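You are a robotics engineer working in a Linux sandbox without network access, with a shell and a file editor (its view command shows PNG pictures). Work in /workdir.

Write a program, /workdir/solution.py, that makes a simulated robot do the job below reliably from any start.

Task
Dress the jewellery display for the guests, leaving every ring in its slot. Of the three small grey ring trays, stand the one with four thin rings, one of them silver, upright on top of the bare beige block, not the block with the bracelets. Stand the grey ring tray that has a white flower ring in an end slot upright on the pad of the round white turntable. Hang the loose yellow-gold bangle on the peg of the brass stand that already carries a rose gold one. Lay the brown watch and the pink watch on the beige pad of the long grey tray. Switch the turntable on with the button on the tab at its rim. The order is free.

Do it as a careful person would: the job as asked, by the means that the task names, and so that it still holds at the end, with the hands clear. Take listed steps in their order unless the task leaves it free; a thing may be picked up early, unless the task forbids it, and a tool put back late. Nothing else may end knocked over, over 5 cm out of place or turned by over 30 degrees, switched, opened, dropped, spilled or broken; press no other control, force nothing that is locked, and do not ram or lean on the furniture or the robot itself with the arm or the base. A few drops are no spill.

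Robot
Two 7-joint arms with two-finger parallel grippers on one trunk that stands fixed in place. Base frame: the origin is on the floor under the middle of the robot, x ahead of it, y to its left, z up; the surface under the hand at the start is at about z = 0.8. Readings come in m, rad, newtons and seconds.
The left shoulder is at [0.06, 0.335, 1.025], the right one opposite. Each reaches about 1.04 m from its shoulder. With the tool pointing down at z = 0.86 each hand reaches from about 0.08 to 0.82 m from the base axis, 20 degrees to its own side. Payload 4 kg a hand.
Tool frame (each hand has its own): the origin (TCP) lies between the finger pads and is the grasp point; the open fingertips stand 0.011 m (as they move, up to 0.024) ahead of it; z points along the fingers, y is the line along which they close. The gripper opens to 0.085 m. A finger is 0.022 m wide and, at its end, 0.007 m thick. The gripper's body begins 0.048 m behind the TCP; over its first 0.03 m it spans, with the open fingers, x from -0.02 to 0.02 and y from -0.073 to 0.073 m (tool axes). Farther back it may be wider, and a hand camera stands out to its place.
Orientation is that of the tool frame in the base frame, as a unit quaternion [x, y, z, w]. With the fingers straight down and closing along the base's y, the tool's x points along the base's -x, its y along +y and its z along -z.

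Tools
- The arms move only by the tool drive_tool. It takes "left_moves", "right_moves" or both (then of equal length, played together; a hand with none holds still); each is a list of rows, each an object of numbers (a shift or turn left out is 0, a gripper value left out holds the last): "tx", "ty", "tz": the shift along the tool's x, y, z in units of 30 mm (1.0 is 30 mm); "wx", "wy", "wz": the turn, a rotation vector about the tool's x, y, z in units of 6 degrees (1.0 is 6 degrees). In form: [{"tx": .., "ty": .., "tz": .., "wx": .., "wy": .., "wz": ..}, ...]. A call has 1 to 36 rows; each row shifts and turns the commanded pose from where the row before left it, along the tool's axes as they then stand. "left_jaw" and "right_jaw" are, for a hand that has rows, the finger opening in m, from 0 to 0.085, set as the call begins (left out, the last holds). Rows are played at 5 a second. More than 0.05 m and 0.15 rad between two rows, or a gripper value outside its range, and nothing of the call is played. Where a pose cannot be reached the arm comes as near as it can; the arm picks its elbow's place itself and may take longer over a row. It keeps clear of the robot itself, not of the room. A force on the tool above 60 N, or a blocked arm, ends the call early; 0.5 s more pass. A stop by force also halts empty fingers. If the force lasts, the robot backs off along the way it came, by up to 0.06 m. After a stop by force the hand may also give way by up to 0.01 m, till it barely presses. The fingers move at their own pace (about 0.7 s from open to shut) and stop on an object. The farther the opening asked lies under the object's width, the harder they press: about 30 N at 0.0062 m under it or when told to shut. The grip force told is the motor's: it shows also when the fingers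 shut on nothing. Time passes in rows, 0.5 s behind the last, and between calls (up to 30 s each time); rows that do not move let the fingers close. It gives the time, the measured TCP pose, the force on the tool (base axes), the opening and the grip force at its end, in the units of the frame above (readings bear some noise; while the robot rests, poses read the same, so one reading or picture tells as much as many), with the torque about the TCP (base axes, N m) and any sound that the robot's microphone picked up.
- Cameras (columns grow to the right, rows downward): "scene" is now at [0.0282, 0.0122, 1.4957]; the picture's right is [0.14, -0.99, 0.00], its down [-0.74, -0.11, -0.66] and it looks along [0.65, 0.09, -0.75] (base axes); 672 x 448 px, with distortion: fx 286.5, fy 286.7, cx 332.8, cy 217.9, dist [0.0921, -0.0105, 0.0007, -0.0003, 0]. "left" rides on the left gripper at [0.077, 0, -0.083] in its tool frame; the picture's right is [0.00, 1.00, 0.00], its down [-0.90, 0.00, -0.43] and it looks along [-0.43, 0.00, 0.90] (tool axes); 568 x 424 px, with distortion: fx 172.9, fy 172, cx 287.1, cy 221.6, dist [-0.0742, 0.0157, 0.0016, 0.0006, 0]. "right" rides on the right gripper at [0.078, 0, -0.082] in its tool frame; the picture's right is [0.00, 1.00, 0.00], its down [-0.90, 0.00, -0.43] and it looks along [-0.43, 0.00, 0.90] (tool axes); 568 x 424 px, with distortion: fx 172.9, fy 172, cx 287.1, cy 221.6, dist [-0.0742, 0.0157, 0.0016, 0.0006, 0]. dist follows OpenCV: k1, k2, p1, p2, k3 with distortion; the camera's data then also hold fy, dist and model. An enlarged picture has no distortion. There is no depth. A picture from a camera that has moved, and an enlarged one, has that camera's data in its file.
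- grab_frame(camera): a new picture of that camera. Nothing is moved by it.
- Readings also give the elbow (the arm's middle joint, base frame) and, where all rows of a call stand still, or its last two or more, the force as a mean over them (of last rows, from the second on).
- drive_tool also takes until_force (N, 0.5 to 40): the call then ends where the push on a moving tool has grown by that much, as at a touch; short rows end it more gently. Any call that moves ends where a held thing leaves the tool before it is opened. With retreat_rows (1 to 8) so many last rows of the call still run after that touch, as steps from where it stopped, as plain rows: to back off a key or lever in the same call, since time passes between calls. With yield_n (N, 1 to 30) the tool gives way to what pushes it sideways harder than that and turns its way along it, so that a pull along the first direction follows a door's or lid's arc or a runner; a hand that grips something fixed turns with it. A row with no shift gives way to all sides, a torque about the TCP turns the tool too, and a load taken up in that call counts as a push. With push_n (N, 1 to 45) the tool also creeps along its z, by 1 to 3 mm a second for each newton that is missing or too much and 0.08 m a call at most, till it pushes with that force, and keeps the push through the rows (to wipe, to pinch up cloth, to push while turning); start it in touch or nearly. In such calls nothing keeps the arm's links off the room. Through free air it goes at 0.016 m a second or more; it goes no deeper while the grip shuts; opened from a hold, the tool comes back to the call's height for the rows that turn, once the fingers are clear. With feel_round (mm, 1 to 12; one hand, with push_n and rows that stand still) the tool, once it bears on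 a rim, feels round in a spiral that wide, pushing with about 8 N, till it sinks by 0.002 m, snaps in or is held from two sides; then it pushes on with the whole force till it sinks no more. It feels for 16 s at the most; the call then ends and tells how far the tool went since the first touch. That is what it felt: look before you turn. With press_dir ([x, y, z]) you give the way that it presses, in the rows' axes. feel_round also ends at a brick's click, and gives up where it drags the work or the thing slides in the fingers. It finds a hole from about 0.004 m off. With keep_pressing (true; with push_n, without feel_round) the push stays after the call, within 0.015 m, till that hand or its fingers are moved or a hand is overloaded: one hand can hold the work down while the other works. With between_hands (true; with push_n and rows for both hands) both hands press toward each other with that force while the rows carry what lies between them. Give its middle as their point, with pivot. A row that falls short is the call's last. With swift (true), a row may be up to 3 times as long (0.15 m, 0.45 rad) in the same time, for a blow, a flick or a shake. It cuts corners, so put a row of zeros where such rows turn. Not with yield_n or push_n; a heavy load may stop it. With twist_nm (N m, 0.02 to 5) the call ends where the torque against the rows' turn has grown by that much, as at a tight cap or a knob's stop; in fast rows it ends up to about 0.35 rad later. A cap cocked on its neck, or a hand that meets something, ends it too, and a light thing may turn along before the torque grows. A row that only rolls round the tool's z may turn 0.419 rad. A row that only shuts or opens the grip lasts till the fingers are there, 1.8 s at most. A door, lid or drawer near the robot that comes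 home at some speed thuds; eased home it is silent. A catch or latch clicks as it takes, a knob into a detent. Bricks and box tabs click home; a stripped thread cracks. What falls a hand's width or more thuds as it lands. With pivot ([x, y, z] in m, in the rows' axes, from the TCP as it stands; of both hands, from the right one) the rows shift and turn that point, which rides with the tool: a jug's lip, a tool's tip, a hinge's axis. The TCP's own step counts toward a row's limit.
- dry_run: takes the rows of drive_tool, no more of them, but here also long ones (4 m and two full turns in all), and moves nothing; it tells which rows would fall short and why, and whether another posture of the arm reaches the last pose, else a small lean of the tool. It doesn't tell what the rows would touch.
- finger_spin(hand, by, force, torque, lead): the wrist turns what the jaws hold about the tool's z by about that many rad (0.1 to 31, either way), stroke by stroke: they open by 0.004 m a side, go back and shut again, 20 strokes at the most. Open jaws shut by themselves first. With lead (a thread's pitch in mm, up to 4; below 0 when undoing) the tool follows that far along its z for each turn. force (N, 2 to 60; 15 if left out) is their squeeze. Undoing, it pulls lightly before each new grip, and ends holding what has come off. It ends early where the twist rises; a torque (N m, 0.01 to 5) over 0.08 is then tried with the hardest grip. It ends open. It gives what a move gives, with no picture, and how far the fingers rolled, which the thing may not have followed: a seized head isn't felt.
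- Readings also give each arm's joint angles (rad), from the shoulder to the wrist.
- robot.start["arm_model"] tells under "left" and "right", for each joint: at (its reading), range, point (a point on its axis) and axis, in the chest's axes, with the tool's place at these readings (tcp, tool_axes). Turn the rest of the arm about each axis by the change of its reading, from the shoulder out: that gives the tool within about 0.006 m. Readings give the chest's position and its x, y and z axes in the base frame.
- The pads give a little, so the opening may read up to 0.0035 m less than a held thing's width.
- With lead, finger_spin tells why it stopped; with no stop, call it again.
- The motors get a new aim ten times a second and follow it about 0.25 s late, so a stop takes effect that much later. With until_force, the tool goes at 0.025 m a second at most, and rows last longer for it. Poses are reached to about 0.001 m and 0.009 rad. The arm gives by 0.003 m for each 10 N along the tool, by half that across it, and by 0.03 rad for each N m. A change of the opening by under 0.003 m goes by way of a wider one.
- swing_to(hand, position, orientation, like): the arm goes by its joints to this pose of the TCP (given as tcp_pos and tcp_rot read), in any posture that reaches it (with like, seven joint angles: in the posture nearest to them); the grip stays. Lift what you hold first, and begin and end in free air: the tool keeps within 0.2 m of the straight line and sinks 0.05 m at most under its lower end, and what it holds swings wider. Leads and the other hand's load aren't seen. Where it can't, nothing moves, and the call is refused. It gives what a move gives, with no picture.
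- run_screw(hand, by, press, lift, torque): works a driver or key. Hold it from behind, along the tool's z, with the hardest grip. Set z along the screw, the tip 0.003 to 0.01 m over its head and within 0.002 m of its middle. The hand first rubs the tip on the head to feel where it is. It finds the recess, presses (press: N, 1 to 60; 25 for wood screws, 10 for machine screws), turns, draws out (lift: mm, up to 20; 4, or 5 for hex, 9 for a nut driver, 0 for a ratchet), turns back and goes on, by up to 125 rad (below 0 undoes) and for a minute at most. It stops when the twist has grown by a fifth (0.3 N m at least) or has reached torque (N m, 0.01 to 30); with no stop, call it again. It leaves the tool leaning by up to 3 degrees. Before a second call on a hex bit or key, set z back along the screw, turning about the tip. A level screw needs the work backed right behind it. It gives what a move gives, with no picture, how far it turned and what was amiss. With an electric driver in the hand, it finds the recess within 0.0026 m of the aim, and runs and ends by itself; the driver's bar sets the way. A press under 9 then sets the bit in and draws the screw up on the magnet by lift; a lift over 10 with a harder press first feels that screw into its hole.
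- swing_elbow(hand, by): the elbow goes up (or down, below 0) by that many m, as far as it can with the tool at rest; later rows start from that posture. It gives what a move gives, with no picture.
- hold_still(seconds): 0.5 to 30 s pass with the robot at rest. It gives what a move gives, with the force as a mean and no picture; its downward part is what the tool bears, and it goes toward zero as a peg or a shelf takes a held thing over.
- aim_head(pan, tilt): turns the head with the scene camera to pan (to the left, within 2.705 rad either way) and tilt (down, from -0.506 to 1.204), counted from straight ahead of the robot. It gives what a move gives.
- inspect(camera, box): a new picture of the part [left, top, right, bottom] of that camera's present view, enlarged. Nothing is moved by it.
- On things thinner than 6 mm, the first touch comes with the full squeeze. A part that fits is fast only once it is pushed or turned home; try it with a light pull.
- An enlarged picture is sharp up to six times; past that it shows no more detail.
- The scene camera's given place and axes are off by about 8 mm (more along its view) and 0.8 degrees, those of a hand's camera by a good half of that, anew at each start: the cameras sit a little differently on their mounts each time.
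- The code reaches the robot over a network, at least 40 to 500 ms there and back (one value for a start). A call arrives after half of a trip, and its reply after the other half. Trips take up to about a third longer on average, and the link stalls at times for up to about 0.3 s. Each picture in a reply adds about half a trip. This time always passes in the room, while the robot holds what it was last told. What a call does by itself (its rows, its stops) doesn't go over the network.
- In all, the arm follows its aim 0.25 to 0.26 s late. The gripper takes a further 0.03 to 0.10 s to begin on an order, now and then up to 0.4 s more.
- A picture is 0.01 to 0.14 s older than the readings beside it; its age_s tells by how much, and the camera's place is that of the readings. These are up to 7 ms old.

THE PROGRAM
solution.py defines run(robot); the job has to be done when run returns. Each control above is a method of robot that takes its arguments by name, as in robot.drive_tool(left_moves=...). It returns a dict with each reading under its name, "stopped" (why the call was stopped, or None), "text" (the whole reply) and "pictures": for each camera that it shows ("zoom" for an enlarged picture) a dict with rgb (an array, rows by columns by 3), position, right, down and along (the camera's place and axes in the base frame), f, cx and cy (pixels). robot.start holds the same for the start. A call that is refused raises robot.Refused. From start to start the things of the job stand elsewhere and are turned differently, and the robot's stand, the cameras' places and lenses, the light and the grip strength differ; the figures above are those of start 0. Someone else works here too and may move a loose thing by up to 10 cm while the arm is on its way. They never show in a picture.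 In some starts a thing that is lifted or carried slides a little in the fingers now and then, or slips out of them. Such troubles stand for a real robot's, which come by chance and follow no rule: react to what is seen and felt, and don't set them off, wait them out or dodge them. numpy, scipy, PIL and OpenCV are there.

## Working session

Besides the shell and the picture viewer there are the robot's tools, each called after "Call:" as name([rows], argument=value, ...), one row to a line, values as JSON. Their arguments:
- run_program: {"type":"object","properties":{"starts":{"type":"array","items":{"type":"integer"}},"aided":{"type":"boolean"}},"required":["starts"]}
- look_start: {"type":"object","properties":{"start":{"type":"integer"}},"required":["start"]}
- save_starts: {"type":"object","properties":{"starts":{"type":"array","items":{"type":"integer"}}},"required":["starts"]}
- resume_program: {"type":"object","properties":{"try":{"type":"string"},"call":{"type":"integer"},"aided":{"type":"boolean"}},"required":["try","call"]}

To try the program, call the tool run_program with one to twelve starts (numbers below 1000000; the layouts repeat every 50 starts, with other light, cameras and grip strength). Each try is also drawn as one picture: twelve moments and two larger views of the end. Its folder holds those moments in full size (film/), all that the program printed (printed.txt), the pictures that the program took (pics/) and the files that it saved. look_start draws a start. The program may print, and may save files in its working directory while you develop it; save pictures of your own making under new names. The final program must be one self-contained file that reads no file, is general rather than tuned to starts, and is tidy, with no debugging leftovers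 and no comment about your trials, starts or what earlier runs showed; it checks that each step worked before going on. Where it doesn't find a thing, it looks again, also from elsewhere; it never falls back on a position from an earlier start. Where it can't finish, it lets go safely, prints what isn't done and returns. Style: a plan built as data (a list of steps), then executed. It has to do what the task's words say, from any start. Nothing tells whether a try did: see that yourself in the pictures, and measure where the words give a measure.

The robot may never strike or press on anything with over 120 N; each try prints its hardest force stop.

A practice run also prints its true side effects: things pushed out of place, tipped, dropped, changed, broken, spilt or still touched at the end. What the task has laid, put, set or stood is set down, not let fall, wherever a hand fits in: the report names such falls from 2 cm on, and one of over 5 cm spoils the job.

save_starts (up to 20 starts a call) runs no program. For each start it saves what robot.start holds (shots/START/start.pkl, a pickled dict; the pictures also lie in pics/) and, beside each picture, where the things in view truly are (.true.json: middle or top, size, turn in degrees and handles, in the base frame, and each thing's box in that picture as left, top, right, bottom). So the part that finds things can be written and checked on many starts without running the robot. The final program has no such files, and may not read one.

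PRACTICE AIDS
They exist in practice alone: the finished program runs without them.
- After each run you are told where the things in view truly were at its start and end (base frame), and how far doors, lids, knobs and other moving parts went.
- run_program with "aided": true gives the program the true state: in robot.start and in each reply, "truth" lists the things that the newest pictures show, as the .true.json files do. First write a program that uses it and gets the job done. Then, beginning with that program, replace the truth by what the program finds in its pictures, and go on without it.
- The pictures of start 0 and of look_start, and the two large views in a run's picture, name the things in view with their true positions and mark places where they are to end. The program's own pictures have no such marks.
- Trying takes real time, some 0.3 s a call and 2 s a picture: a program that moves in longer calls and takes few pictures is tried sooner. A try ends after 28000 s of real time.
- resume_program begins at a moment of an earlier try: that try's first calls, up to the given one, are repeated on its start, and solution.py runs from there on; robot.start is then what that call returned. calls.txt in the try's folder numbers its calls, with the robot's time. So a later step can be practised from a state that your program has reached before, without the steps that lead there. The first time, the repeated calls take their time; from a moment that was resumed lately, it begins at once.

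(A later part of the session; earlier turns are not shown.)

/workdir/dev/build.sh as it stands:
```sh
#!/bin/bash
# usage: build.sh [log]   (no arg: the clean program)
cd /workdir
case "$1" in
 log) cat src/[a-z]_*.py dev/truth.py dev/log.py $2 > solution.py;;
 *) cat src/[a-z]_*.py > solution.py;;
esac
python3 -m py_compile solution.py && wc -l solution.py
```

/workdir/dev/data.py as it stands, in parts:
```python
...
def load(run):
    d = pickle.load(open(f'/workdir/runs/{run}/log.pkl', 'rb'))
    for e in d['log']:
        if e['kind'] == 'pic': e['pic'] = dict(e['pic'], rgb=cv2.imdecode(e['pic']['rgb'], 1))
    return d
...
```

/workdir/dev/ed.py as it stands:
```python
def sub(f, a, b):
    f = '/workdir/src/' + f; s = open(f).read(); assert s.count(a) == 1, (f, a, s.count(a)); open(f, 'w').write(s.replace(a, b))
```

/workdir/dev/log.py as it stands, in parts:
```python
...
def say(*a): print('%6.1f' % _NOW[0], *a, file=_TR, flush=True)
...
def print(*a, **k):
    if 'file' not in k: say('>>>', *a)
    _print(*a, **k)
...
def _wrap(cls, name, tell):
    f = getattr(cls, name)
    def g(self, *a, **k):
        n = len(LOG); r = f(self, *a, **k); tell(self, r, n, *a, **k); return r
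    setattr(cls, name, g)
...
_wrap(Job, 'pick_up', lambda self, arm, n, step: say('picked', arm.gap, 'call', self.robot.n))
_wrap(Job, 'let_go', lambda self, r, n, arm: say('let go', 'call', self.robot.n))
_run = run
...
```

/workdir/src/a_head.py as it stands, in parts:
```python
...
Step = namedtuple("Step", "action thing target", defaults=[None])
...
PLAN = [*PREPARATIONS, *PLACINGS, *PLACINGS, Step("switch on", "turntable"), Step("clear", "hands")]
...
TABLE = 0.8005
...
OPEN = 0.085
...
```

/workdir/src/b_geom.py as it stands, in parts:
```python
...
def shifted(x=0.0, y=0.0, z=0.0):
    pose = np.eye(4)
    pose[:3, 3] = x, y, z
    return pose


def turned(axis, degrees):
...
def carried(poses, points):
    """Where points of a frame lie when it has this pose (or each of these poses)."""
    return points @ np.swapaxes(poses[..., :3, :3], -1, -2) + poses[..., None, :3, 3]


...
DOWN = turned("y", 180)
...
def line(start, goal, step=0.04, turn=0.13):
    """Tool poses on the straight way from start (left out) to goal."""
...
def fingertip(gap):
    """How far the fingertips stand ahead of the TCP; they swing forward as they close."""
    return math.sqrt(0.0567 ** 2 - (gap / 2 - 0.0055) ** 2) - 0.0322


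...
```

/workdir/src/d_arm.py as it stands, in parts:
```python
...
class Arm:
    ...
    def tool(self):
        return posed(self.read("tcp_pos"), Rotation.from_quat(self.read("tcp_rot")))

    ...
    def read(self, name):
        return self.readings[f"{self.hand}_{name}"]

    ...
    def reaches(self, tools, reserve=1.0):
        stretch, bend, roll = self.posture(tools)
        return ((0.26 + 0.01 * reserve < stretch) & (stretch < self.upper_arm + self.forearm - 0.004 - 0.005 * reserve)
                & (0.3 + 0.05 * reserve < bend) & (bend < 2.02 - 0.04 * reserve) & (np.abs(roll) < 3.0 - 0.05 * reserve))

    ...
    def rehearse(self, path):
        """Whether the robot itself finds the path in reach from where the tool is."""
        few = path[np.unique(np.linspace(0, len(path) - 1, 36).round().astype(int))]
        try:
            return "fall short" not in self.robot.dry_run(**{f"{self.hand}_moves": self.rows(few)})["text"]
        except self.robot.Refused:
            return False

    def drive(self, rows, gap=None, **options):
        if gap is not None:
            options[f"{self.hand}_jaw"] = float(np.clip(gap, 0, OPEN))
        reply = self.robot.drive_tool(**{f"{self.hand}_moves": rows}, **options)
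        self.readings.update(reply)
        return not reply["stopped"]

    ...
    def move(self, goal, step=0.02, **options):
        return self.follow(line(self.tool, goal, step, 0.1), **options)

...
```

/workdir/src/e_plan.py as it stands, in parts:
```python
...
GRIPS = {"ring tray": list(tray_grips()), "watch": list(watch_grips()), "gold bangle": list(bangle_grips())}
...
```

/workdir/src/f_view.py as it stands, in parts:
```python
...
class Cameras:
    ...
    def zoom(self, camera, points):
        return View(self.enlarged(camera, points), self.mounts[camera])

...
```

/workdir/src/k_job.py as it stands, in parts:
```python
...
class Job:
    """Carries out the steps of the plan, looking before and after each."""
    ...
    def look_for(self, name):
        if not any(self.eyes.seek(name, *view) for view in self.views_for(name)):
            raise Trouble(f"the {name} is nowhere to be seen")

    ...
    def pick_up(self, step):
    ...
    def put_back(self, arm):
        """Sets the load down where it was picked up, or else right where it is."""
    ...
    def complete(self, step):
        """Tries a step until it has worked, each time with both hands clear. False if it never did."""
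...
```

```bash
cd /workdir/dev; cat > x_flip.py <<'E'


def _run(robot):
    job = Job(robot)
    job.complete(PLAN[0])
    name = "pink watch"
    step = Step("lay", name, "long tray")
    for k in range(5):
        try:
            job.look_for(name)
            if TRUTH[name].get("tilt", 0) > 150: break
            arm = job.pick_up(step)
            g = arm.load.grip.tool
            spot = shifted(0.36, 0.38, TABLE + 0.085)
            goals = [spot @ turned("z", yaw) @ turned("x", roll) @ g for yaw in (90, -90) for roll in (100 + 5 * k, -100 - 5 * k)]
            goal = max(goals, key=lambda t: t[0, 2] + 2 * arm.reaches(t))
            arm.move(shifted(z=0.1) @ arm.tool)
            up = shifted(z=0.03) @ goal
            print("reach", arm.reaches(goal), arm.rehearse(line(arm.tool, up)), np.round(goal[:3, 2], 2))
            arm.move(up, 0.01); arm.move(goal, 0.01)
            arm.drive([{"tx": 0.0}] * 2 + [{"tz": -1.0}] * 2, OPEN)
            arm.load = None; job.places[name] = shifted(0.37, 0.38, TABLE) @ turned("z", 90)
            arm.move(shifted(z=0.12) @ arm.tool); arm.move(shifted(0.36, 0.38, 1.05) @ turned("z", 90) @ DOWN)
        except Trouble as t:
            print("trouble", t)
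    print(TRUTH[name])
    all_grips = GRIPS["watch"]
    for lean in (0, 10, 20, 30, 40, -30, 30):
        GRIPS["watch"] = [g for g in all_grips if abs(math.degrees(math.asin(g.tool[2, 0])) - lean) < 2]
        try:
            job.look_for(name)
            arm = job.pick_up(step)
            arm.move(shifted(z=0.01) @ arm.tool); robot.hold_still(seconds=2)
            job.cameras.zoom(arm.hand, carried(arm.tool, 0.03 * np.array([[1, 1, 1], [-1, -1, 0.0]])))
            print(lean, "held", arm.gap, arm.read("grasp_force"), TRUTH[name]["centre"], TRUTH[name].get("tilt"))
            job.put_back(arm)
        except Trouble as t:
            print(lean, "trouble", t)
E
python3 - <<'E'
from ed import sub
sub('../dev/log.py','''_wrap(Job, 'let_go',''','''_wrap(Arm, 'squeeze', lambda self, r, n, w, grounded: say('squeezed %.1f/%.0f f%.0f fz%.1f low %.1f' % (1000 * self.gap, 1000 * w, self.read('grasp_force'), self.read('force')[2], 1000 * (carried(self.tool, np.array([[x, 0, fingertip(self.gap)] for x in (-0.011, 0.011)]))[:, 2].min() - 0.8))))
_wrap(Job, 'let_go',''')
E
./build.sh log dev/x_flip.py
```

```text
1800 solution.py
```

Call:
run_program(starts=[4], aided=true)

```text
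start 4: the program ran to its end; ended at 790 s after 362 calls; force stops 0; side effects: watch pink was dropped, not set down; pink watch was let fall 15 cm into its place; picture: runs/024_start4/film.png
truly, at the start (base frame, m): knot ring tray middle [0.733, -0.055, 0.811], turned 66.0 degrees; small block top top [0.37, 0.029, 0.852], turned -11.0 degrees; shell ring tray middle [0.619, 0.015, 0.811], turned 154.0 degrees; turntable pad top [0.399, -0.199, 0.834], turned -19.0 degrees; gold bangle middle [0.272, -0.409, 0.803], turned 98.0 degrees; bangle stand peg top [0.514, -0.431, 0.952], turned -141.0 degrees; brown watch middle [0.463, 0.385, 0.805], turned 177.0 degrees; watch tray pad top [0.813, 0.224, 0.832], turned -90.0 degrees; pink watch middle [0.281, 0.206, 0.805], turned 96.0 degrees; turntable switch middle [0.373, -0.276, 0.816], slid to -0.0 (shut 0.0, open 0.002); small display block middle [0.37, 0.029, 0.826], turned -13.0 degrees; bracelet display block middle [0.618, 0.168, 0.827], turned -90.0 degrees; turntable plate middle [0.399, -0.199, 0.831], turned to 0.0 degrees (shut 0.0, open 360.0); display turntable middle [0.395, -0.211, 0.813], turned -19.0 degrees; wreath ring tray middle [0.545, -0.075, 0.811], turned -91.0 degrees; round rose gold bangle middle [0.533, -0.454, 0.922], turned -141.0 degrees
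truly, at the end (base frame, m): knot ring tray middle [0.733, -0.055, 0.811], turned 66.0 degrees; small block top top [0.37, 0.029, 0.852], turned -11.0 degrees; shell ring tray middle [0.619, 0.015, 0.811], turned 154.0 degrees; turntable pad top [0.399, -0.199, 0.834], turned -19.0 degrees; gold bangle middle [0.272, -0.409, 0.803], turned 98.0 degrees; bangle stand peg top [0.514, -0.431, 0.952], turned -141.0 degrees; brown watch middle [0.463, 0.385, 0.805], turned 177.0 degrees; watch tray pad top [0.813, 0.224, 0.832], turned -90.0 degrees; pink watch middle [0.344, 0.294, 0.805], turned 145.0 degrees; turntable switch middle [0.373, -0.276, 0.816], slid to -0.0 (shut 0.0, open 0.002); cleaning drawer middle [0.404, 0.44, 0.699], slid to 0.0 (shut 0.0, open 0.28); small display block middle [0.37, 0.029, 0.826], turned -13.0 degrees; bracelet display block middle [0.618, 0.168, 0.827], turned -90.0 degrees; round rose gold bangle middle [0.533, -0.454, 0.922], turned -141.0 degrees; brass bangle stand middle [0.522, -0.44, 0.878], turned -141.0 degrees; gold bar ring middle [0.51, -0.073, 0.82], turned -91.0 degrees
truly, parts that move: turntable switch slides from 0 (shut) to 2 (open) mm: -0 at the start, -0 to -0 on the way, -0 at the end; turntable plate turns from 0 (shut) to 360 (open) degrees: 0 at the start, 0 to 0 on the way, 0 at the end; scale tare key slides from 0 (shut) to 2 (open) mm: -0 at the start, -0 to -0 on the way, -0 at the end; cleaning drawer slides from 0 (shut) to 280 (open) mm: 0 at the start, 0 to 0 on the way, 0 at the end; pink ring box lid turns from 0 (shut) to 100 (open) degrees: -0 at the start, -0 to -0 on the way, -0 at the end; packing drawer slides from 0 (shut) to 280 (open) mm: 0 at the start, 0 to 0 on the way, 0 at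 the end; terminal clear key slides from 0 (shut) to 2 (open) mm: -0 at the start, -0 to -0 on the way, -0 at the end
reach True False [ 0.82 -0.46  0.35]
reach True False [ 0.78 -0.46  0.42]
reach True False [ 0.63 -0.59  0.51]
reach True False [ 0.58 -0.59  0.56]
{'name': 'pink watch', 'centre': [0.348, 0.299, 0.805], 'size': [0.235, 0.04, 0.01], 'yaw': 146.0, 'tilt': 180, 'foot_top_z': [0.8, 0.81]}
0 held 0.04 28.7 [0.348, 0.298, 0.826] 180
10 held 0.0396 28.3 [0.348, 0.3, 0.827] 180
20 held 0.0396 28.3 [0.352, 0.3, 0.826] 180
30 held 0.0396 28.5 [0.35, 0.299, 0.827] 180
40 held 0.0397 28.4 [0.35, 0.298, 0.826] 180
-30 held 0.0395 28.5 [0.346, 0.296, 0.826] 180
30 held 0.0398 28.7 [0.344, 0.294, 0.826] 180
```

```bash
cd /workdir; ls; cat dev/build.sh; wc -l src/*
```

```text
__pycache__
dev
old
pics
runs
shots
solution.py
src
start0
view
#!/bin/bash
# usage: build.sh [log]   (no arg: the clean program)
cd /workdir
case "$1" in
 log) cat src/[a-z]_*.py dev/truth.py dev/log.py $2 > solution.py;;
 *) cat src/[a-z]_*.py > solution.py;;
esac
python3 -m py_compile solution.py && wc -l solution.py
   43 src/a_head.py
  150 src/b_geom.py
   72 src/c_things.py
  129 src/d_arm.py
  338 src/e_plan.py
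  136 src/f_view.py
  192 src/g_edges.py
  260 src/h_eyes.py
  344 src/k_job.py
 1664 total
```

```bash
cd /workdir; cat src/a_head.py src/k_job.py
```

```text
"""Dresses the jewellery display: two ring trays, a bangle, two watches and the turntable's switch.

Poses are 4 x 4 matrices in the base frame. A thing's own frame lies in the middle of its
footprint, with z up and x along its long side (toward the tab or the peg's tip, if it has one).
"""
import contextlib
import functools
import itertools
import math
from collections import namedtuple

import cv2
import numpy as np
from scipy import fft, ndimage, optimize, sparse, spatial
from scipy.sparse.csgraph import dijkstra
from scipy.spatial.transform import Rotation

Step = namedtuple("Step", "action thing target", defaults=[None])

PREPARATIONS = [
    Step("survey", "table"),
    Step("tell apart", "grey ring trays"),
]
PLACINGS = [
    Step("lay", "brown watch", "long tray"),
    Step("lay", "pink watch", "long tray"),
    Step("hang", "gold bangle", "brass stand"),
    Step("stand", "thin ring tray", "bare block"),
    Step("stand", "flower ring tray", "turntable"),
]
# A placing that is seen to be done is skipped, so their second round only mends what is amiss.
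PLAN = [*PREPARATIONS, *PLACINGS, *PLACINGS, Step("switch on", "turntable"), Step("clear", "hands")]

ATTEMPTS = 7
TABLE = 0.8005
SIDE = {"left": 1, "right": -1}
OPEN = 0.085


class Trouble(Exception):
    """Something did not go as it should."""


# ----------------------------------------------------------------------------------- the job

def hand_screens(tool, gap, load=None):
    screens = [(tool, gripper_solids(gap))]
    if load and load.thing != "gold bangle":
        screens.append((tool @ inverse(load.grip.tool), SOLIDS[kind_of(load.thing)]))
    return screens


class Job:
    """Carries out the steps of the plan, looking before and after each."""

    SWEEP = ((0.47, 0.26, 40, 0), (0.45, 0.3, 120, 25), (0.47, 0.36, 200, 25), (0.4, 0.38, 270, 0))

    def __init__(self, robot):
        self.robot = robot
        self.readings = dict(robot.start)
        self.arms = [Arm(robot, self.readings, hand) for hand in SIDE]
        self.cameras = Cameras(robot, self.arms)
        self.places = {}
        self.planner = Planner(self.places)
        self.eyes = Eyes(self.cameras, self.places)
        self.dropped = set()

    # ---- moving about

    def route(self, arm, goal):
        path = self.planner.route(arm, arm.tool, goal, arm.gap, arm.load)
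        return path if path is not None and arm.rehearse(path) else None

    def travel(self, arm, goals):
        """Goes to the first of the goals that has a clear route, with the other hand out of the way."""
        for other in self.arms:
            if other is not arm:
                self.park(other)
        for goal in goals[:6]:
            if apart(arm.tool, goal) < 0.001 and np.allclose(arm.tool, goal, atol=0.01):
                return
            path = self.route(arm, goal)
            if path is not None:
                arrived = arm.follow(path) and apart(arm.tool, goal) < 0.01
                self.check_hold(arm)
                if not arrived:
                    raise Trouble(f"the {arm.hand} arm was stopped on its way")
                return
        raise Trouble(f"the {arm.hand} arm has no clear route")

    def park(self, arm):
        """Takes the hand to its side, out of the head camera's view of the table."""
        path = self.route(arm, arm.rest) if apart(arm.tool, arm.rest) > 0.02 else None
        if path is not None:
            arm.follow(path)
        arm.unwind()
        arm.set_gap(OPEN)

    def clear_hands(self, step=None):
        for arm in self.arms:
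            if arm.load:
                self.put_back(arm)
            self.park(arm)

    # ---- looking

    def hand_view(self, arm):
        return self.cameras.take(arm.hand), hand_screens(arm.tool, arm.gap, arm.load)

    def share_seen(self, arm, tool, name):
        """How much of a thing the hand's camera would see from this pose."""
        points = carried(self.places[name], skin_of(name))
        screens = hand_screens(tool, arm.gap if arm.load else OPEN, arm.load)
        return self.cameras.in_sight(arm.hand, tool, points, screens).mean()

    def vantages(self, arm, near, name):
        """Tool poses about this one, first those that are close to it and show most of the thing."""
        level = turned("z", math.degrees(tilt_and_yaw(near)[1]))[:3, :3]
        offsets = itertools.product((0, 0.04, 0.08, -0.04), (0, 0.05, -0.05), (0.0,) if arm.load else (0.0, 0.025, 0.05, 0.09))
        tools = [shifted(*level @ offset) @ near for offset in offsets]
        tools = [tool for tool in tools if arm.reaches(tool) and self.planner.hand_fits(tool, arm.gap if arm.load else OPEN)]
        aim, weight = (near, 8) if arm.load else (shifted(z=0.03) @ near, 2)
        return sorted(tools, key=lambda tool: weight * apart(tool, aim) - self.share_seen(arm, tool, name))

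    def go_look(self, arm, tools):
        self.travel(arm, tools)
        if not arm.load:
            arm.set_gap(OPEN)

    def overlooks(self, name, distance):
        """The arm that is best placed to look down on a thing, and tool poses for it, the easiest first."""
        middle = carried(self.places[name], skin_of(name)).mean(0)
        tools = np.array([shifted(*middle) @ turned("z", yaw) @ DOWN @ turned("y", lean) @ shifted(z=-distance)
                          for yaw, lean in itertools.product(range(0, 360, 45), (30, 15, 0, -15, -30))])
        costs = np.array([np.where(arm.reaches(tools), arm.awkwardness(tools), np.inf) for arm in self.arms])
        costs += self.planner.whims(len(tools))
        a = costs.min(1).argmin()
        return self.arms[a], [tools[t] for t, in cheapest_first(costs[a]) if self.planner.hand_fits(tools[t], OPEN)]

    def sweep(self):
        """Views of the table from both hands, high above it."""
        for arm in self.arms:
            for x, y, yaw, lean in self.SWEEP:
                arm.follow(line(arm.tool, shifted(x, y * arm.side, 1.07) @ turned("z", yaw * arm.side) @ DOWN @ turned("y", lean)))
                yield arm.hand, *self.hand_view(arm)
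            self.park(arm)

    def views_for(self, name):
        """Views in which to seek a thing, each with its screens and reach: near its last place, then everywhere."""
        self.clear_hands()
        if name in self.places:
            corners = np.array(list(itertools.product((-0.17, 0.17), (-0.17, 0.17), [0])))
            yield self.cameras.zoom("scene", self.places[name][:3, 3] + corners), [], 0.13
            for turn, distance in enumerate((0.12, 0.16)):
                arm, tools = self.overlooks(name, distance)
                with contextlib.suppress(Trouble):
                    self.go_look(arm, tools[3 * turn:])
                    yield *self.hand_view(arm), 0.2
            self.clear_hands()
        yield self.cameras.panorama(), [], np.inf
        for _, view, screens in self.sweep():
            yield view, screens, np.inf

    def look_for(self, name):
        if not any(self.eyes.seek(name, *view) for view in self.views_for(name)):
            raise Trouble(f"the {name} is nowhere to be seen")

    def stays(self, arm, name):
        """Whether the hand's camera shows the thing about where it was last seen; if elsewhere, that is noted.

        The bangle's band is so thin that it takes an enlarged picture to tell its place well.
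        """
        before = self.places[name]
        view, screens = self.hand_view(arm)
        seen = self.eyes.seek(name, view, screens)
        if name == "gold bangle":
            view = self.cameras.zoom(arm.hand, carried(self.places[name], 2 * skin_of(name)))
            seen = self.eyes.seek(name, view, screens, 0.03) or seen
        return seen and displacement(name, before, self.places[name]) < 0.012

    def look_closely(self, arm, name, near):
        """Looks at a thing from about this tool pose, until it is seen twice running at one place."""
        for turn in range(4):
            self.go_look(arm, self.vantages(arm, near, name)[turn:])
            if self.stays(arm, name):
                return
        raise Trouble(f"the {name} is not where it was last seen")

    # ---- carrying

    def check_hold(self, arm):
        if arm.load and arm.gap < arm.load.grip.width - 0.005:
            thing = arm.load.thing
            height = (arm.tool @ inverse(arm.load.grip.tool))[2, 3]
            self.let_go(arm)
            if height - self.places[thing][2, 3] > 0.04:
                self.dropped.add(thing)
            raise Trouble(f"the {thing} has slipped out of the fingers")

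    def let_go(self, arm):
        if arm.load:
            thing, pose = arm.load.thing, arm.tool @ inverse(arm.load.grip.tool)
            at_peg = thing == "gold bangle" and pose[2, 3] > TABLE + 0.11
            self.places[thing] = pose if at_peg else self.eyes.resting(thing, pose, pose[:3, 3] + (0, 0, 10))
            self.dropped.discard(thing)
            arm.load = None
        arm.set_gap(arm.gap + 0.008)
        arm.move(backed_off(arm.tool), 0.006)

    @contextlib.contextmanager
    def fingertips_at(self, arm, tool):
        """Brings the shut fingers to just over this pose, and takes them away again afterwards."""
        arm.set_gap(0.0)
        self.travel(arm, [backed_off(tool)])
        free = arm.feel_to(shifted(z=0.004) @ tool)
        yield free
        arm.move(shifted(z=0.012) @ arm.tool, 0.004)
        arm.move(backed_off(arm.tool), 0.008)

    def drag(self, thing):
        """Slides a thing to a better spot: the bangle from within, anything else under a light press."""
        arm, touch = self.planner.choose_touch(thing, self.arms)
        self.look_closely(arm, thing, backed_off(self.places[thing] @ touch.tool))
        tool = self.places[thing] @ touch.tool
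        shift = self.planner.choose_drag(thing, arm, tool)
        with self.fingertips_at(arm, tool) as free:
            if free and thing == "gold bangle":
                arm.settle(tool)
                arm.feel_to(shift @ arm.tool)
            elif free and not arm.feel_to(shifted(z=-0.005) @ tool, 0.0007, 1.5):
                arm.move(shift @ arm.tool, 0.003, push_n=3.0)
            self.places[thing] = shifted(*(arm.tool - tool)[:2, 3]) @ self.places[thing]
        self.look_for(thing)

    def reach_for(self, step):
        """Brings open fingers round the step's thing. Gives the arm and its grip, or None if it now lies elsewhere."""
        thing = step.thing
        try:
            arm, grip, _ = self.planner.choose(step, self.arms)
        except Trouble:
            self.drag(thing)
            return None
        chosen_at = self.places[thing]
        self.look_closely(arm, thing, backed_off(chosen_at @ grip.tool))
        if displacement(thing, chosen_at, self.places[thing]) > 0.015:
            return None
        arm.set_gap(grip.opening)
        self.travel(arm, [backed_off(self.places[thing] @ grip.tool)])
        if not (self.stays(arm, thing) and self.planner.grip_fits(thing, grip, 0.0015)):
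            return None
        aimed_at = self.places[thing]
        tool = aimed_at @ grip.tool
        if not (arm.move(backed_off(tool)) and arm.feel_to(shifted(z=0.004) @ tool) and arm.settle(tool)):
            arm.move(backed_off(tool), 0.006)
            raise Trouble(f"the fingers touched something at the {thing}")
        if self.eyes.seek(thing, *self.hand_view(arm)) and apart(aimed_at, self.places[thing]) > 0.009:
            arm.move(backed_off(tool), 0.006)
            return None
        self.places[thing] = aimed_at
        return arm, grip

    def pick_up(self, step):
        ready = next(filter(None, (self.reach_for(step) for _ in range(4))), None)
        if not ready:
            raise Trouble(f"the {step.thing} does not keep its place")
        arm, grip = ready
        arm.squeeze(grip.width, grounded=kind_of(step.thing) != "ring tray" and self.places[step.thing][2, 3] < TABLE + 0.003)
        if not -0.004 < arm.gap - grip.width < 0.006:
            self.let_go(arm)
            raise Trouble(f"the fingers did not close on the {step.thing}")
        arm.load = Load(step.thing, grip, self.places.pop(step.thing))
        arm.move(shifted(z=0.012) @ arm.tool, 0.004)
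        self.check_hold(arm)
        return arm

    def put_down(self, step, arm):
        """Feels along a way to the target. A touch in its last stretch is the arrival; an earlier one is not."""
        for _ in range(3):
            _, grip, way = self.planner.choose(step, [arm])
            self.look_closely(arm, step.target, way.poses[0] @ grip.tool)
            *tools, last = self.planner.choose(step, [arm])[2].poses @ grip.tool
            self.travel(arm, tools[:1])
            passed = list(itertools.takewhile(arm.feel_to, tools))
            self.check_hold(arm)
            if len(passed) == len(tools):
                arm.settle(last)
                self.check_hold(arm)
                self.let_go(arm)
                return
            for tool in reversed(passed):
                arm.feel_to(tool)
            self.check_hold(arm)
        raise Trouble(f"the {step.thing} touches something before it gets to the {step.target}")

    def put_back(self, arm):
        """Sets the load down where it was picked up, or else right where it is."""
        with contextlib.suppress(Trouble):
            self.travel(arm, [shifted(z=0.015) @ arm.load.origin @ arm.load.grip.tool])
        if arm.load:
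            lowest = carried(arm.tool, skin_with(arm.gap, arm.load))[:, 2].min()
            arm.feel_to(shifted(z=TABLE + 0.0005 - lowest) @ arm.tool, 0.002)
            self.let_go(arm)

    # ---- the steps

    def survey(self, step):
        views = list(self.sweep())
        self.readings.update(self.robot.aim_head(pan=0.0, tilt=0.92))
        self.cameras.take("scene")
        panorama = self.cameras.panorama()
        self.eyes.take_stock([(panorama, [])])
        if len(self.places) < 6:
            raise Trouble("too few of the things are to be seen")
        self.eyes.calibrate([*views, ("scene", panorama, [])])
        self.eyes.take_stock([(panorama, []), *(view[1:] for view in views)])
        self.planner.clutter = self.eyes.clutter(panorama)

    def tell_apart(self, step):
        for name in GREY_TRAYS:
            self.look_for(name)
        self.clear_hands()
        rings = {}
        for name in GREY_TRAYS:
            view = self.cameras.zoom("scene", carried(self.places[name], skin_of(name)))
            rings[name] = [self.eyes.rings(name, view, [])]
        for name in GREY_TRAYS:
            arm, tools = self.overlooks(name, 0.08)
            with contextlib.suppress(Trouble):
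                self.go_look(arm, tools)
                if self.stays(arm, name):
                    view = self.cameras.zoom(arm.hand, carried(self.places[name], 1.3 * skin_of(name)))
                    rings[name].append(self.eyes.rings(name, view, hand_screens(arm.tool, arm.gap)))
        self.eyes.name_trays({name: np.mean(looks, 0) for name, looks in rings.items()})

    def transfer(self, step):
        self.look_for(step.target)
        self.look_for(step.thing)
        if is_placed(step, self.places) and (step.action == "hang" or step.thing not in self.dropped):
            return
        self.put_down(step, self.pick_up(step))
        self.look_for(step.thing)
        if not is_placed(step, self.places):
            raise Trouble(f"the {step.thing} is not seen on the {step.target}")

    def is_spinning(self, arm):
        before = self.cameras.take(arm.hand)
        self.readings.update(self.robot.hold_still(seconds=2.0))
        return self.eyes.spin(before, self.cameras.take(arm.hand)) > 4.5

    def switch_on(self, step):
        self.look_for(step.thing)
        arm, touch = self.planner.choose_touch(step.thing, self.arms)
        self.look_closely(arm, step.thing, backed_off(self.places[step.thing] @ touch.tool))
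        if self.is_spinning(arm):
            return
        vantage, tool = arm.tool, self.places[step.thing] @ touch.tool
        with self.fingertips_at(arm, tool) as free:
            if free:
                arm.feel_to(shifted(z=-0.009) @ tool, 0.0007, 5.0 + self.planner.attempt)
        self.go_look(arm, [vantage])
        if not self.is_spinning(arm):
            raise Trouble(f"the {step.thing} does not turn")

    def complete(self, step):
        """Tries a step until it has worked, each time with both hands clear. False if it never did."""
        action = {"survey": self.survey, "tell apart": self.tell_apart, "switch on": self.switch_on,
                  "clear": self.clear_hands, **dict.fromkeys(WAYS, self.transfer)}[step.action]
        for attempt in range(ATTEMPTS):
            self.planner.attempt = attempt
            try:
                self.clear_hands()
                action(step)
                return True
            except (Trouble, self.robot.Refused) as trouble:
                print(f"Trouble with '{step.action} the {step.thing}': {trouble}.")
        return False


def run(robot):
    job = Job(robot)
    done = dict.fromkeys(PLAN, False)
    for step in PLAN:
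        if step.action == "clear" or step in PREPARATIONS or all(map(done.get, PREPARATIONS)):
            done[step] = job.complete(step)
    for step, finished in done.items():
        if not finished:
            print(f"Not done: {step.action} the {step.thing}.")
```

```bash
cd /workdir; cat src/b_geom.py src/c_things.py src/d_arm.py
```

```text
# ---------------------------------------------------------------------------------- geometry

def shifted(x=0.0, y=0.0, z=0.0):
    pose = np.eye(4)
    pose[:3, 3] = x, y, z
    return pose


def turned(axis, degrees):
    pose = np.eye(4)
    i, j = {"x": (1, 2), "y": (2, 0), "z": (0, 1)}[axis]
    pose[i, i] = pose[j, j] = math.cos(math.radians(degrees))
    pose[j, i] = math.sin(math.radians(degrees))
    pose[i, j] = -pose[j, i]
    return pose


def posed(position, rotation):
    """A pose, or one for each of several positions and rotations."""
    pose = np.tile(np.eye(4), (*np.shape(position)[:-1], 1, 1))
    pose[..., :3, :3], pose[..., :3, 3] = rotation.as_matrix(), position
    return pose


def inverse(pose):
    return np.linalg.inv(pose)


def carried(poses, points):
    """Where points of a frame lie when it has this pose (or each of these poses)."""
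    return points @ np.swapaxes(poses[..., :3, :3], -1, -2) + poses[..., None, :3, 3]


def unit(vectors):
    return vectors / (np.linalg.norm(vectors, axis=-1, keepdims=True) + 1e-12)


def apart(a, b):
    return float(np.linalg.norm(a[:3, 3] - b[:3, 3]))


def heading(pose):
    return math.degrees(math.atan2(pose[1, 0], pose[0, 0]))


def wrapped(degrees, period=360):
    return (degrees + period / 2) % period - period / 2


def disc(radius):
    return np.hypot(*np.mgrid[-radius:radius + 1, -radius:radius + 1]) < radius + 0.5


DOWN = turned("y", 180)


def tilt_and_yaw(tool):
    """A tool's orientation as a yaw about the vertical, followed by a tilt (a rotation vector)."""
    tilt = unit(np.cross([0, 0, -1], tool[:3, 2])) * math.acos(np.clip(-tool[2, 2], -1, 1))
    return tilt, math.radians(heading(posed((0, 0, 0), Rotation.from_rotvec(-tilt)) @ tool @ DOWN))


def line(start, goal, step=0.04, turn=0.13):
    """Tool poses on the straight way from start (left out) to goal."""
    (tilt0, yaw0), (tilt1, yaw1) = tilt_and_yaw(start), tilt_and_yaw(goal)
    spin = wrapped(yaw1 - yaw0, 2 * math.pi)
    count = math.ceil(max(apart(start, goal) / step, (abs(spin) + np.linalg.norm(tilt1 - tilt0)) / turn, 1))
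    share = np.arange(1, count + 1)[:, None] / count
    return posed(start[:3, 3] + share * (goal[:3, 3] - start[:3, 3]),
                 Rotation.from_rotvec(tilt0 + share * (tilt1 - tilt0))
                 * Rotation.from_rotvec((yaw0 + share * spin) * [0, 0, 1])) @ DOWN


def through(poses, step=0.015, turn=0.13):
    return np.concatenate([poses[:1], *(line(a, b, step, turn) for a, b in zip(poses, poses[1:]))])


def paced(path, step, turn):
    """The fewest of a fine path's poses (its first left out) that lie at most this far apart."""
    pieces = inverse(path[:-1]) @ path[1:]
    efforts = np.maximum(np.linalg.norm(pieces[:, :3, 3], axis=1) / step,
                         Rotation.from_matrix(pieces[:, :3, :3]).magnitude() / turn)
    kept, total = [], 0.0
    for pose, effort in zip(path, efforts):
        if total + effort > 1:
            kept.append(pose)
            total = 0.0
        total += effort
    return np.array([*kept, path[-1]])


class Solid(namedtuple("Solid", "length width top bottom x y rounding", defaults=(0, 0, 0, 0))):
    """An upright box with rounded corners, in the frame of the thing that it is part of."""

    def distance(self, points):
        side = np.abs(points[..., :2] - (self.x, self.y)) - (self.length / 2, self.width / 2) + self.rounding
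        side = np.linalg.norm(np.maximum(side, 0), axis=-1) + np.minimum(side.max(-1), 0) - self.rounding
        rise = np.maximum(points[..., 2] - self.top, self.bottom - points[..., 2])
        return np.hypot(np.maximum(side, 0), np.maximum(rise, 0)) + np.minimum(np.maximum(side, rise), 0)

    def hides(self, eye, points, margin):
        """Which of the points it hides from the eye, when it is grown by the margin."""
        middle = np.array([self.x, self.y, (self.top + self.bottom) / 2])
        half = np.array([self.length, self.width, self.top - self.bottom]) / 2 + margin
        rays = points - eye + 1e-12
        a, b = (middle - half - eye) / rays, (middle + half - eye) / rays
        enter, leave = np.minimum(a, b).max(1), np.maximum(a, b).min(1)
        return (enter < leave) & (enter > 0) & (enter < 1)

    def skin(self, spacing):
        """Points on the surface."""
        spans = ((self.x - self.length / 2, self.length), (self.y - self.width / 2, self.width),
                 (self.bottom, self.top - self.bottom))
        axes = [np.linspace(low, low + size, math.ceil(size / spacing) + 1) for low, size in spans]
        points = np.stack(np.meshgrid(*axes), -1).reshape(-1, 3)
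        if self.rounding:
            core = np.array([self.length, self.width]) / 2 - self.rounding
            nearest = np.clip(points[:, :2], (self.x, self.y) - core, (self.x, self.y) + core)
            outward = points[:, :2] - nearest
            points[:, :2] = nearest + unit(outward) * np.minimum(np.linalg.norm(outward, axis=1), self.rounding)[:, None]
        return points[self.distance(points) > -1e-4]


def cylinder(diameter, top, bottom=0.0, x=0.0):
    return Solid(diameter, diameter, top, bottom, x, 0.0, diameter / 2)


def fingertip(gap):
    """How far the fingertips stand ahead of the TCP; they swing forward as they close."""
    return math.sqrt(0.0567 ** 2 - (gap / 2 - 0.0055) ** 2) - 0.0322


def gripper_solids(gap):
    """The fingers and the palm, in the tool frame."""
    tip = fingertip(gap)
    layers = [(0.022, 0.008, 0.0, 0.018), (0.024, 0.015, 0.018, 0.030),
              (0.027, 0.022, 0.030, 0.042), (0.039, 0.032, 0.042, 0.060)]
    return [Solid(width, thick, tip - near, tip - far, 0, side * (gap + thick) / 2)
            for width, thick, near, far in layers for side in (1, -1)] + [Solid(0.04, 0.122 + 0.28 * gap, -0.048, -0.095)]


@functools.lru_cache(64)
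def hand_skin(gap):
    """Points on the gripper, its body, its camera and the wrist, in the tool frame."""
    return np.concatenate([solid.skin(0.01) for solid in gripper_solids(gap)]
                          + [Solid(0.076, 0.09, -0.078, -0.14, 0, 0, 0.03).skin(0.015),
                             Solid(0.06, 0.095, -0.075, -0.145, 0.065).skin(0.015),
                             cylinder(0.1, -0.14, -0.36).skin(0.03)])


# ------------------------------------------------------------------------ the things' shapes

PEG_HEIGHT, PEG_TIP, PEG_RADIUS, POST, ROSE_BANGLE = 0.148, 0.06, 0.004, -0.03, -0.012
BANGLE_RADII, BANGLE_HEIGHT, BANGLE_BAND = (0.0325, 0.0275), 0.006, 0.003
BUTTON = (0.0806, 0.0, 0.017)
TOP = {"bare block": 0.052, "turntable": 0.034, "long tray": 0.031}

SOLIDS = {
    "ring tray": [Solid(0.098, 0.045, 0.021), Solid(0.078, 0.022, 0.032, 0.021)],
    "watch": [cylinder(0.04, 0.0105), Solid(0.235, 0.02, 0.006)],
    "gold bangle": [Solid(0.065, 0.055, BANGLE_HEIGHT, rounding=0.027)],
    "bare block": [Solid(0.075, 0.075, TOP["bare block"])],
    "bracelet block": [Solid(0.1, 0.097, 0.055)],
    "plinth": [Solid(0.13, 0.092, 0.021)],
    "long tray": [Solid(0.28, 0.122, TOP["long tray"]),
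                  Solid(0.018, 0.122, 0.034, x=0.131), Solid(0.018, 0.122, 0.034, x=-0.131)],
    "turntable": [cylinder(0.136, TOP["turntable"]), Solid(0.03, 0.03, BUTTON[2], x=0.077)],
    "brass stand": [cylinder(0.1, 0.008), cylinder(0.01, 0.155, x=POST),
                    Solid(PEG_TIP - POST, 2 * PEG_RADIUS, PEG_HEIGHT + PEG_RADIUS, PEG_HEIGHT - PEG_RADIUS,
                          (PEG_TIP + POST) / 2),
                    Solid(0.006, 0.036, 0.155, 0.089, ROSE_BANGLE), Solid(0.006, 0.063, 0.144, 0.1, ROSE_BANGLE)],
}


def kind_of(name):
    return next(kind for kind in SOLIDS if kind in name)


def oval(radii, z, count=48):
    angles = np.arange(count) * 2 * math.pi / count
    return np.stack([radii[0] * np.cos(angles), radii[1] * np.sin(angles), np.full(count, z)], 1)


@functools.lru_cache(None)
def skin_of(name):
    if name == "gold bangle":
        inside = np.subtract(BANGLE_RADII, BANGLE_BAND)
        return np.concatenate([oval(radii, z) for radii in (BANGLE_RADII, inside) for z in (0, BANGLE_HEIGHT)])
    return np.concatenate([solid.skin(0.012) for solid in SOLIDS[kind_of(name)]])


def displacement(name, before, after):
    """How far the part of a thing that moves most lies apart in two poses."""
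    return np.linalg.norm(carried(before, skin_of(name)) - carried(after, skin_of(name)), axis=1).max()


def is_placed(step, places):
    """Whether the step's thing is where the step is to leave it."""
    pose = inverse(places[step.target]) @ places[step.thing]
    x, y, z = pose[:3, 3]
    if step.action == "hang":
        return POST < x < PEG_TIP and abs(y) < 0.015 and abs(z - PEG_HEIGHT + 0.024) < 0.015
    if step.action == "lay":
        within = (np.abs(carried(pose, skin_of(step.thing))[:, :2]) < (0.13, 0.064)).all()
    else:
        within = math.hypot(x, y) < 0.014
    return within and abs(z - TOP[step.target]) < 0.005


def clearance(points, places, without=()):
    """The least distance from these points to the things, whose poses are given by name."""
    points = points.reshape(-1, 3)
    points = points[points[:, 2] < TABLE + 0.21]
    least = 0.05
    for name, place in places.items():
        near = points[np.abs(points[:, :2] - place[:2, 3]).max(1) < 0.2]
        if name not in without and len(near):
            near = carried(inverse(place), near)
            least = min(least, *(solid.distance(near).min() for solid in SOLIDS[kind_of(name)]))
    return least


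# ---------------------------------------------------------------------------------- the arms

class Arm:
    """One arm with its gripper: what it reads and holds, what it can reach, and its moves."""

    ELBOW_OUT = math.radians(35)
    EASY_JOINTS = [-1.1, 0.2, -0.5, 1.4, 0.1, 1.6, 0.6]

    def __init__(self, robot, readings, hand):
        self.robot, self.readings, self.hand, self.side = robot, readings, hand, SIDE[hand]
        self.load = None
        self.rest = shifted(0.33, 0.58 * self.side, 1.13) @ turned("z", 180) @ DOWN
        model = robot.start["arm_model"][hand]
        joints = np.array(model["point"])
        self.shoulder = robot.start["chest position"] + joints[1] @ np.array(robot.start["chest axes"])
        self.upper_arm, self.forearm, self.wrist = np.linalg.norm(
            [joints[3] - joints[1], joints[5] - joints[3], model["tcp"] - joints[5]], axis=1)

    @property
    def tool(self):
        return posed(self.read("tcp_pos"), Rotation.from_quat(self.read("tcp_rot")))

    @property
    def gap(self):
        return self.read("finger_gap")

    def read(self, name):
        return self.readings[f"{self.hand}_{name}"]

    def posture(self, tools):
        """With the elbow up and a little out: the stretch, the wrist's bend and the wrist's roll."""
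        fingers = tools[..., :3, 2]
        reach = tools[..., :3, 3] - self.wrist * fingers - self.shoulder
        stretch = np.linalg.norm(reach, axis=-1, keepdims=True)
        ahead = reach / stretch
        left = unit(np.cross([0, 0, 1], ahead))
        bulge = math.cos(self.ELBOW_OUT) * np.cross(ahead, left) + self.side * math.sin(self.ELBOW_OUT) * left
        along = (stretch ** 2 + self.upper_arm ** 2 - self.forearm ** 2) / (2 * stretch)
        elbow = along * ahead + np.sqrt(np.maximum(self.upper_arm ** 2 - along ** 2, 0)) * bulge
        forearm = unit(reach - elbow)
        hinge = np.cross(forearm, fingers)
        roll = np.arctan2((hinge * tools[..., :3, 0]).sum(-1), -(hinge * tools[..., :3, 1]).sum(-1))
        return stretch[..., 0], np.arccos(np.clip((forearm * fingers).sum(-1), -1, 1)), -self.side * roll

    def reaches(self, tools, reserve=1.0):
        stretch, bend, roll = self.posture(tools)
        return ((0.26 + 0.01 * reserve < stretch) & (stretch < self.upper_arm + self.forearm - 0.004 - 0.005 * reserve)
                & (0.3 + 0.05 * reserve < bend) & (bend < 2.02 - 0.04 * reserve) & (np.abs(roll) < 3.0 - 0.05 * reserve))

    def can_follow(self, path):
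        """Whether every pose is in reach and the wrist's roll stays off its stop between them."""
        return bool(self.reaches(path, 0).all() and (np.abs(np.diff(self.posture(path)[2])) < 1).all())

    def awkwardness(self, tools):
        """A cost for tool poses that lean, tilt their closing line or strain the arm."""
        stretch, bend, roll = self.posture(tools)
        lean = np.degrees(np.arccos(np.clip(-tools[..., 2, 2], -1, 1)))
        return (0.5 * lean + 2 * np.maximum(lean - 45, 0) + 40 * np.abs(tools[..., 2, 1])
                + 600 * np.maximum(stretch - 0.68, 0) + 40 * np.maximum(np.abs(roll) - 2.2, 0)
                + 80 * np.maximum(0.7 - bend, 0) + 40 * stretch + 300 * np.maximum(-self.side * tools[..., 1, 3] - 0.1, 0))

    def rows(self, path):
        steps = inverse(np.concatenate([[self.tool], path[:-1]])) @ path
        numbers = np.hstack([steps[:, :3, 3] / 0.03, Rotation.from_matrix(steps[:, :3, :3]).as_rotvec(degrees=True) / 6])
        return [dict(zip(("tx", "ty", "tz", "wx", "wy", "wz"), row)) for row in numbers.tolist()]

    def rehearse(self, path):
        """Whether the robot itself finds the path in reach from where the tool is."""
        few = path[np.unique(np.linspace(0, len(path) - 1, 36).round().astype(int))]
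        try:
            return "fall short" not in self.robot.dry_run(**{f"{self.hand}_moves": self.rows(few)})["text"]
        except self.robot.Refused:
            return False

    def drive(self, rows, gap=None, **options):
        if gap is not None:
            options[f"{self.hand}_jaw"] = float(np.clip(gap, 0, OPEN))
        reply = self.robot.drive_tool(**{f"{self.hand}_moves": rows}, **options)
        self.readings.update(reply)
        return not reply["stopped"]

    def follow(self, path, **options):
        """Moves along the path; False if something stopped the arm."""
        rows = self.rows(np.asarray(path))
        size = math.ceil(len(rows) / math.ceil(len(rows) / 36))
        return all(self.drive(rows[i:i + size], **options) for i in range(0, len(rows), size))

    def move(self, goal, step=0.02, **options):
        return self.follow(line(self.tool, goal, step, 0.1), **options)

    def feel_to(self, goal, step=0.004, force=3.0):
        """Moves slowly; False if it touched something on the way."""
        return self.move(goal, step, until_force=force)

    def settle(self, goal):
        """Creeps to a pose close by and takes out what error is left; False if it touched something."""
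        free = self.feel_to(goal, 0.0012, 2.0)
        if free and apart(self.tool, goal) > 0.0009:
            free = self.feel_to(goal, 0.0007, 2.0)
        return free

    def unwind(self):
        """Swings to the pose of rest, unless the arm is already there in the posture that all planning counts on."""
        for height in (1.03, 1.1, 1.16, 1.2):
            if apart(self.tool, self.rest) < 0.02 and np.abs(np.subtract(self.read("joint angles"), self.EASY_JOINTS)).max() < 1.5:
                return
            self.move(shifted(z=max(0.0, height - self.tool[2, 3])) @ self.tool)
            with contextlib.suppress(self.robot.Refused):
                self.readings.update(self.robot.swing_to(
                    hand=self.hand, position=self.rest[:3, 3].tolist(), like=self.EASY_JOINTS,
                    orientation=Rotation.from_matrix(self.rest[:3, :3]).as_quat().tolist()))

    def set_gap(self, gap):
        if abs(gap - self.gap) > 0.002:
            self.drive([{"tx": 0.0}] * 4, gap)

    def squeeze(self, width, grounded):
        """Closes the fingers in small steps, since a snap would jolt the rings in a tray.

        If grounded, their tips first feel down to the table, to get all there is of a flat thing.
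        """
        first, *gaps = width + 0.004 - 0.0032 * np.arange(5)
        self.drive([{"tx": 0.0}] * 2, first)
        if grounded:
            self.feel_to(shifted(z=-0.004) @ self.tool, 0.0006, 1.5)
        for gap in gaps:
            self.drive([{"tx": 0.0}] * 2, gap)
```

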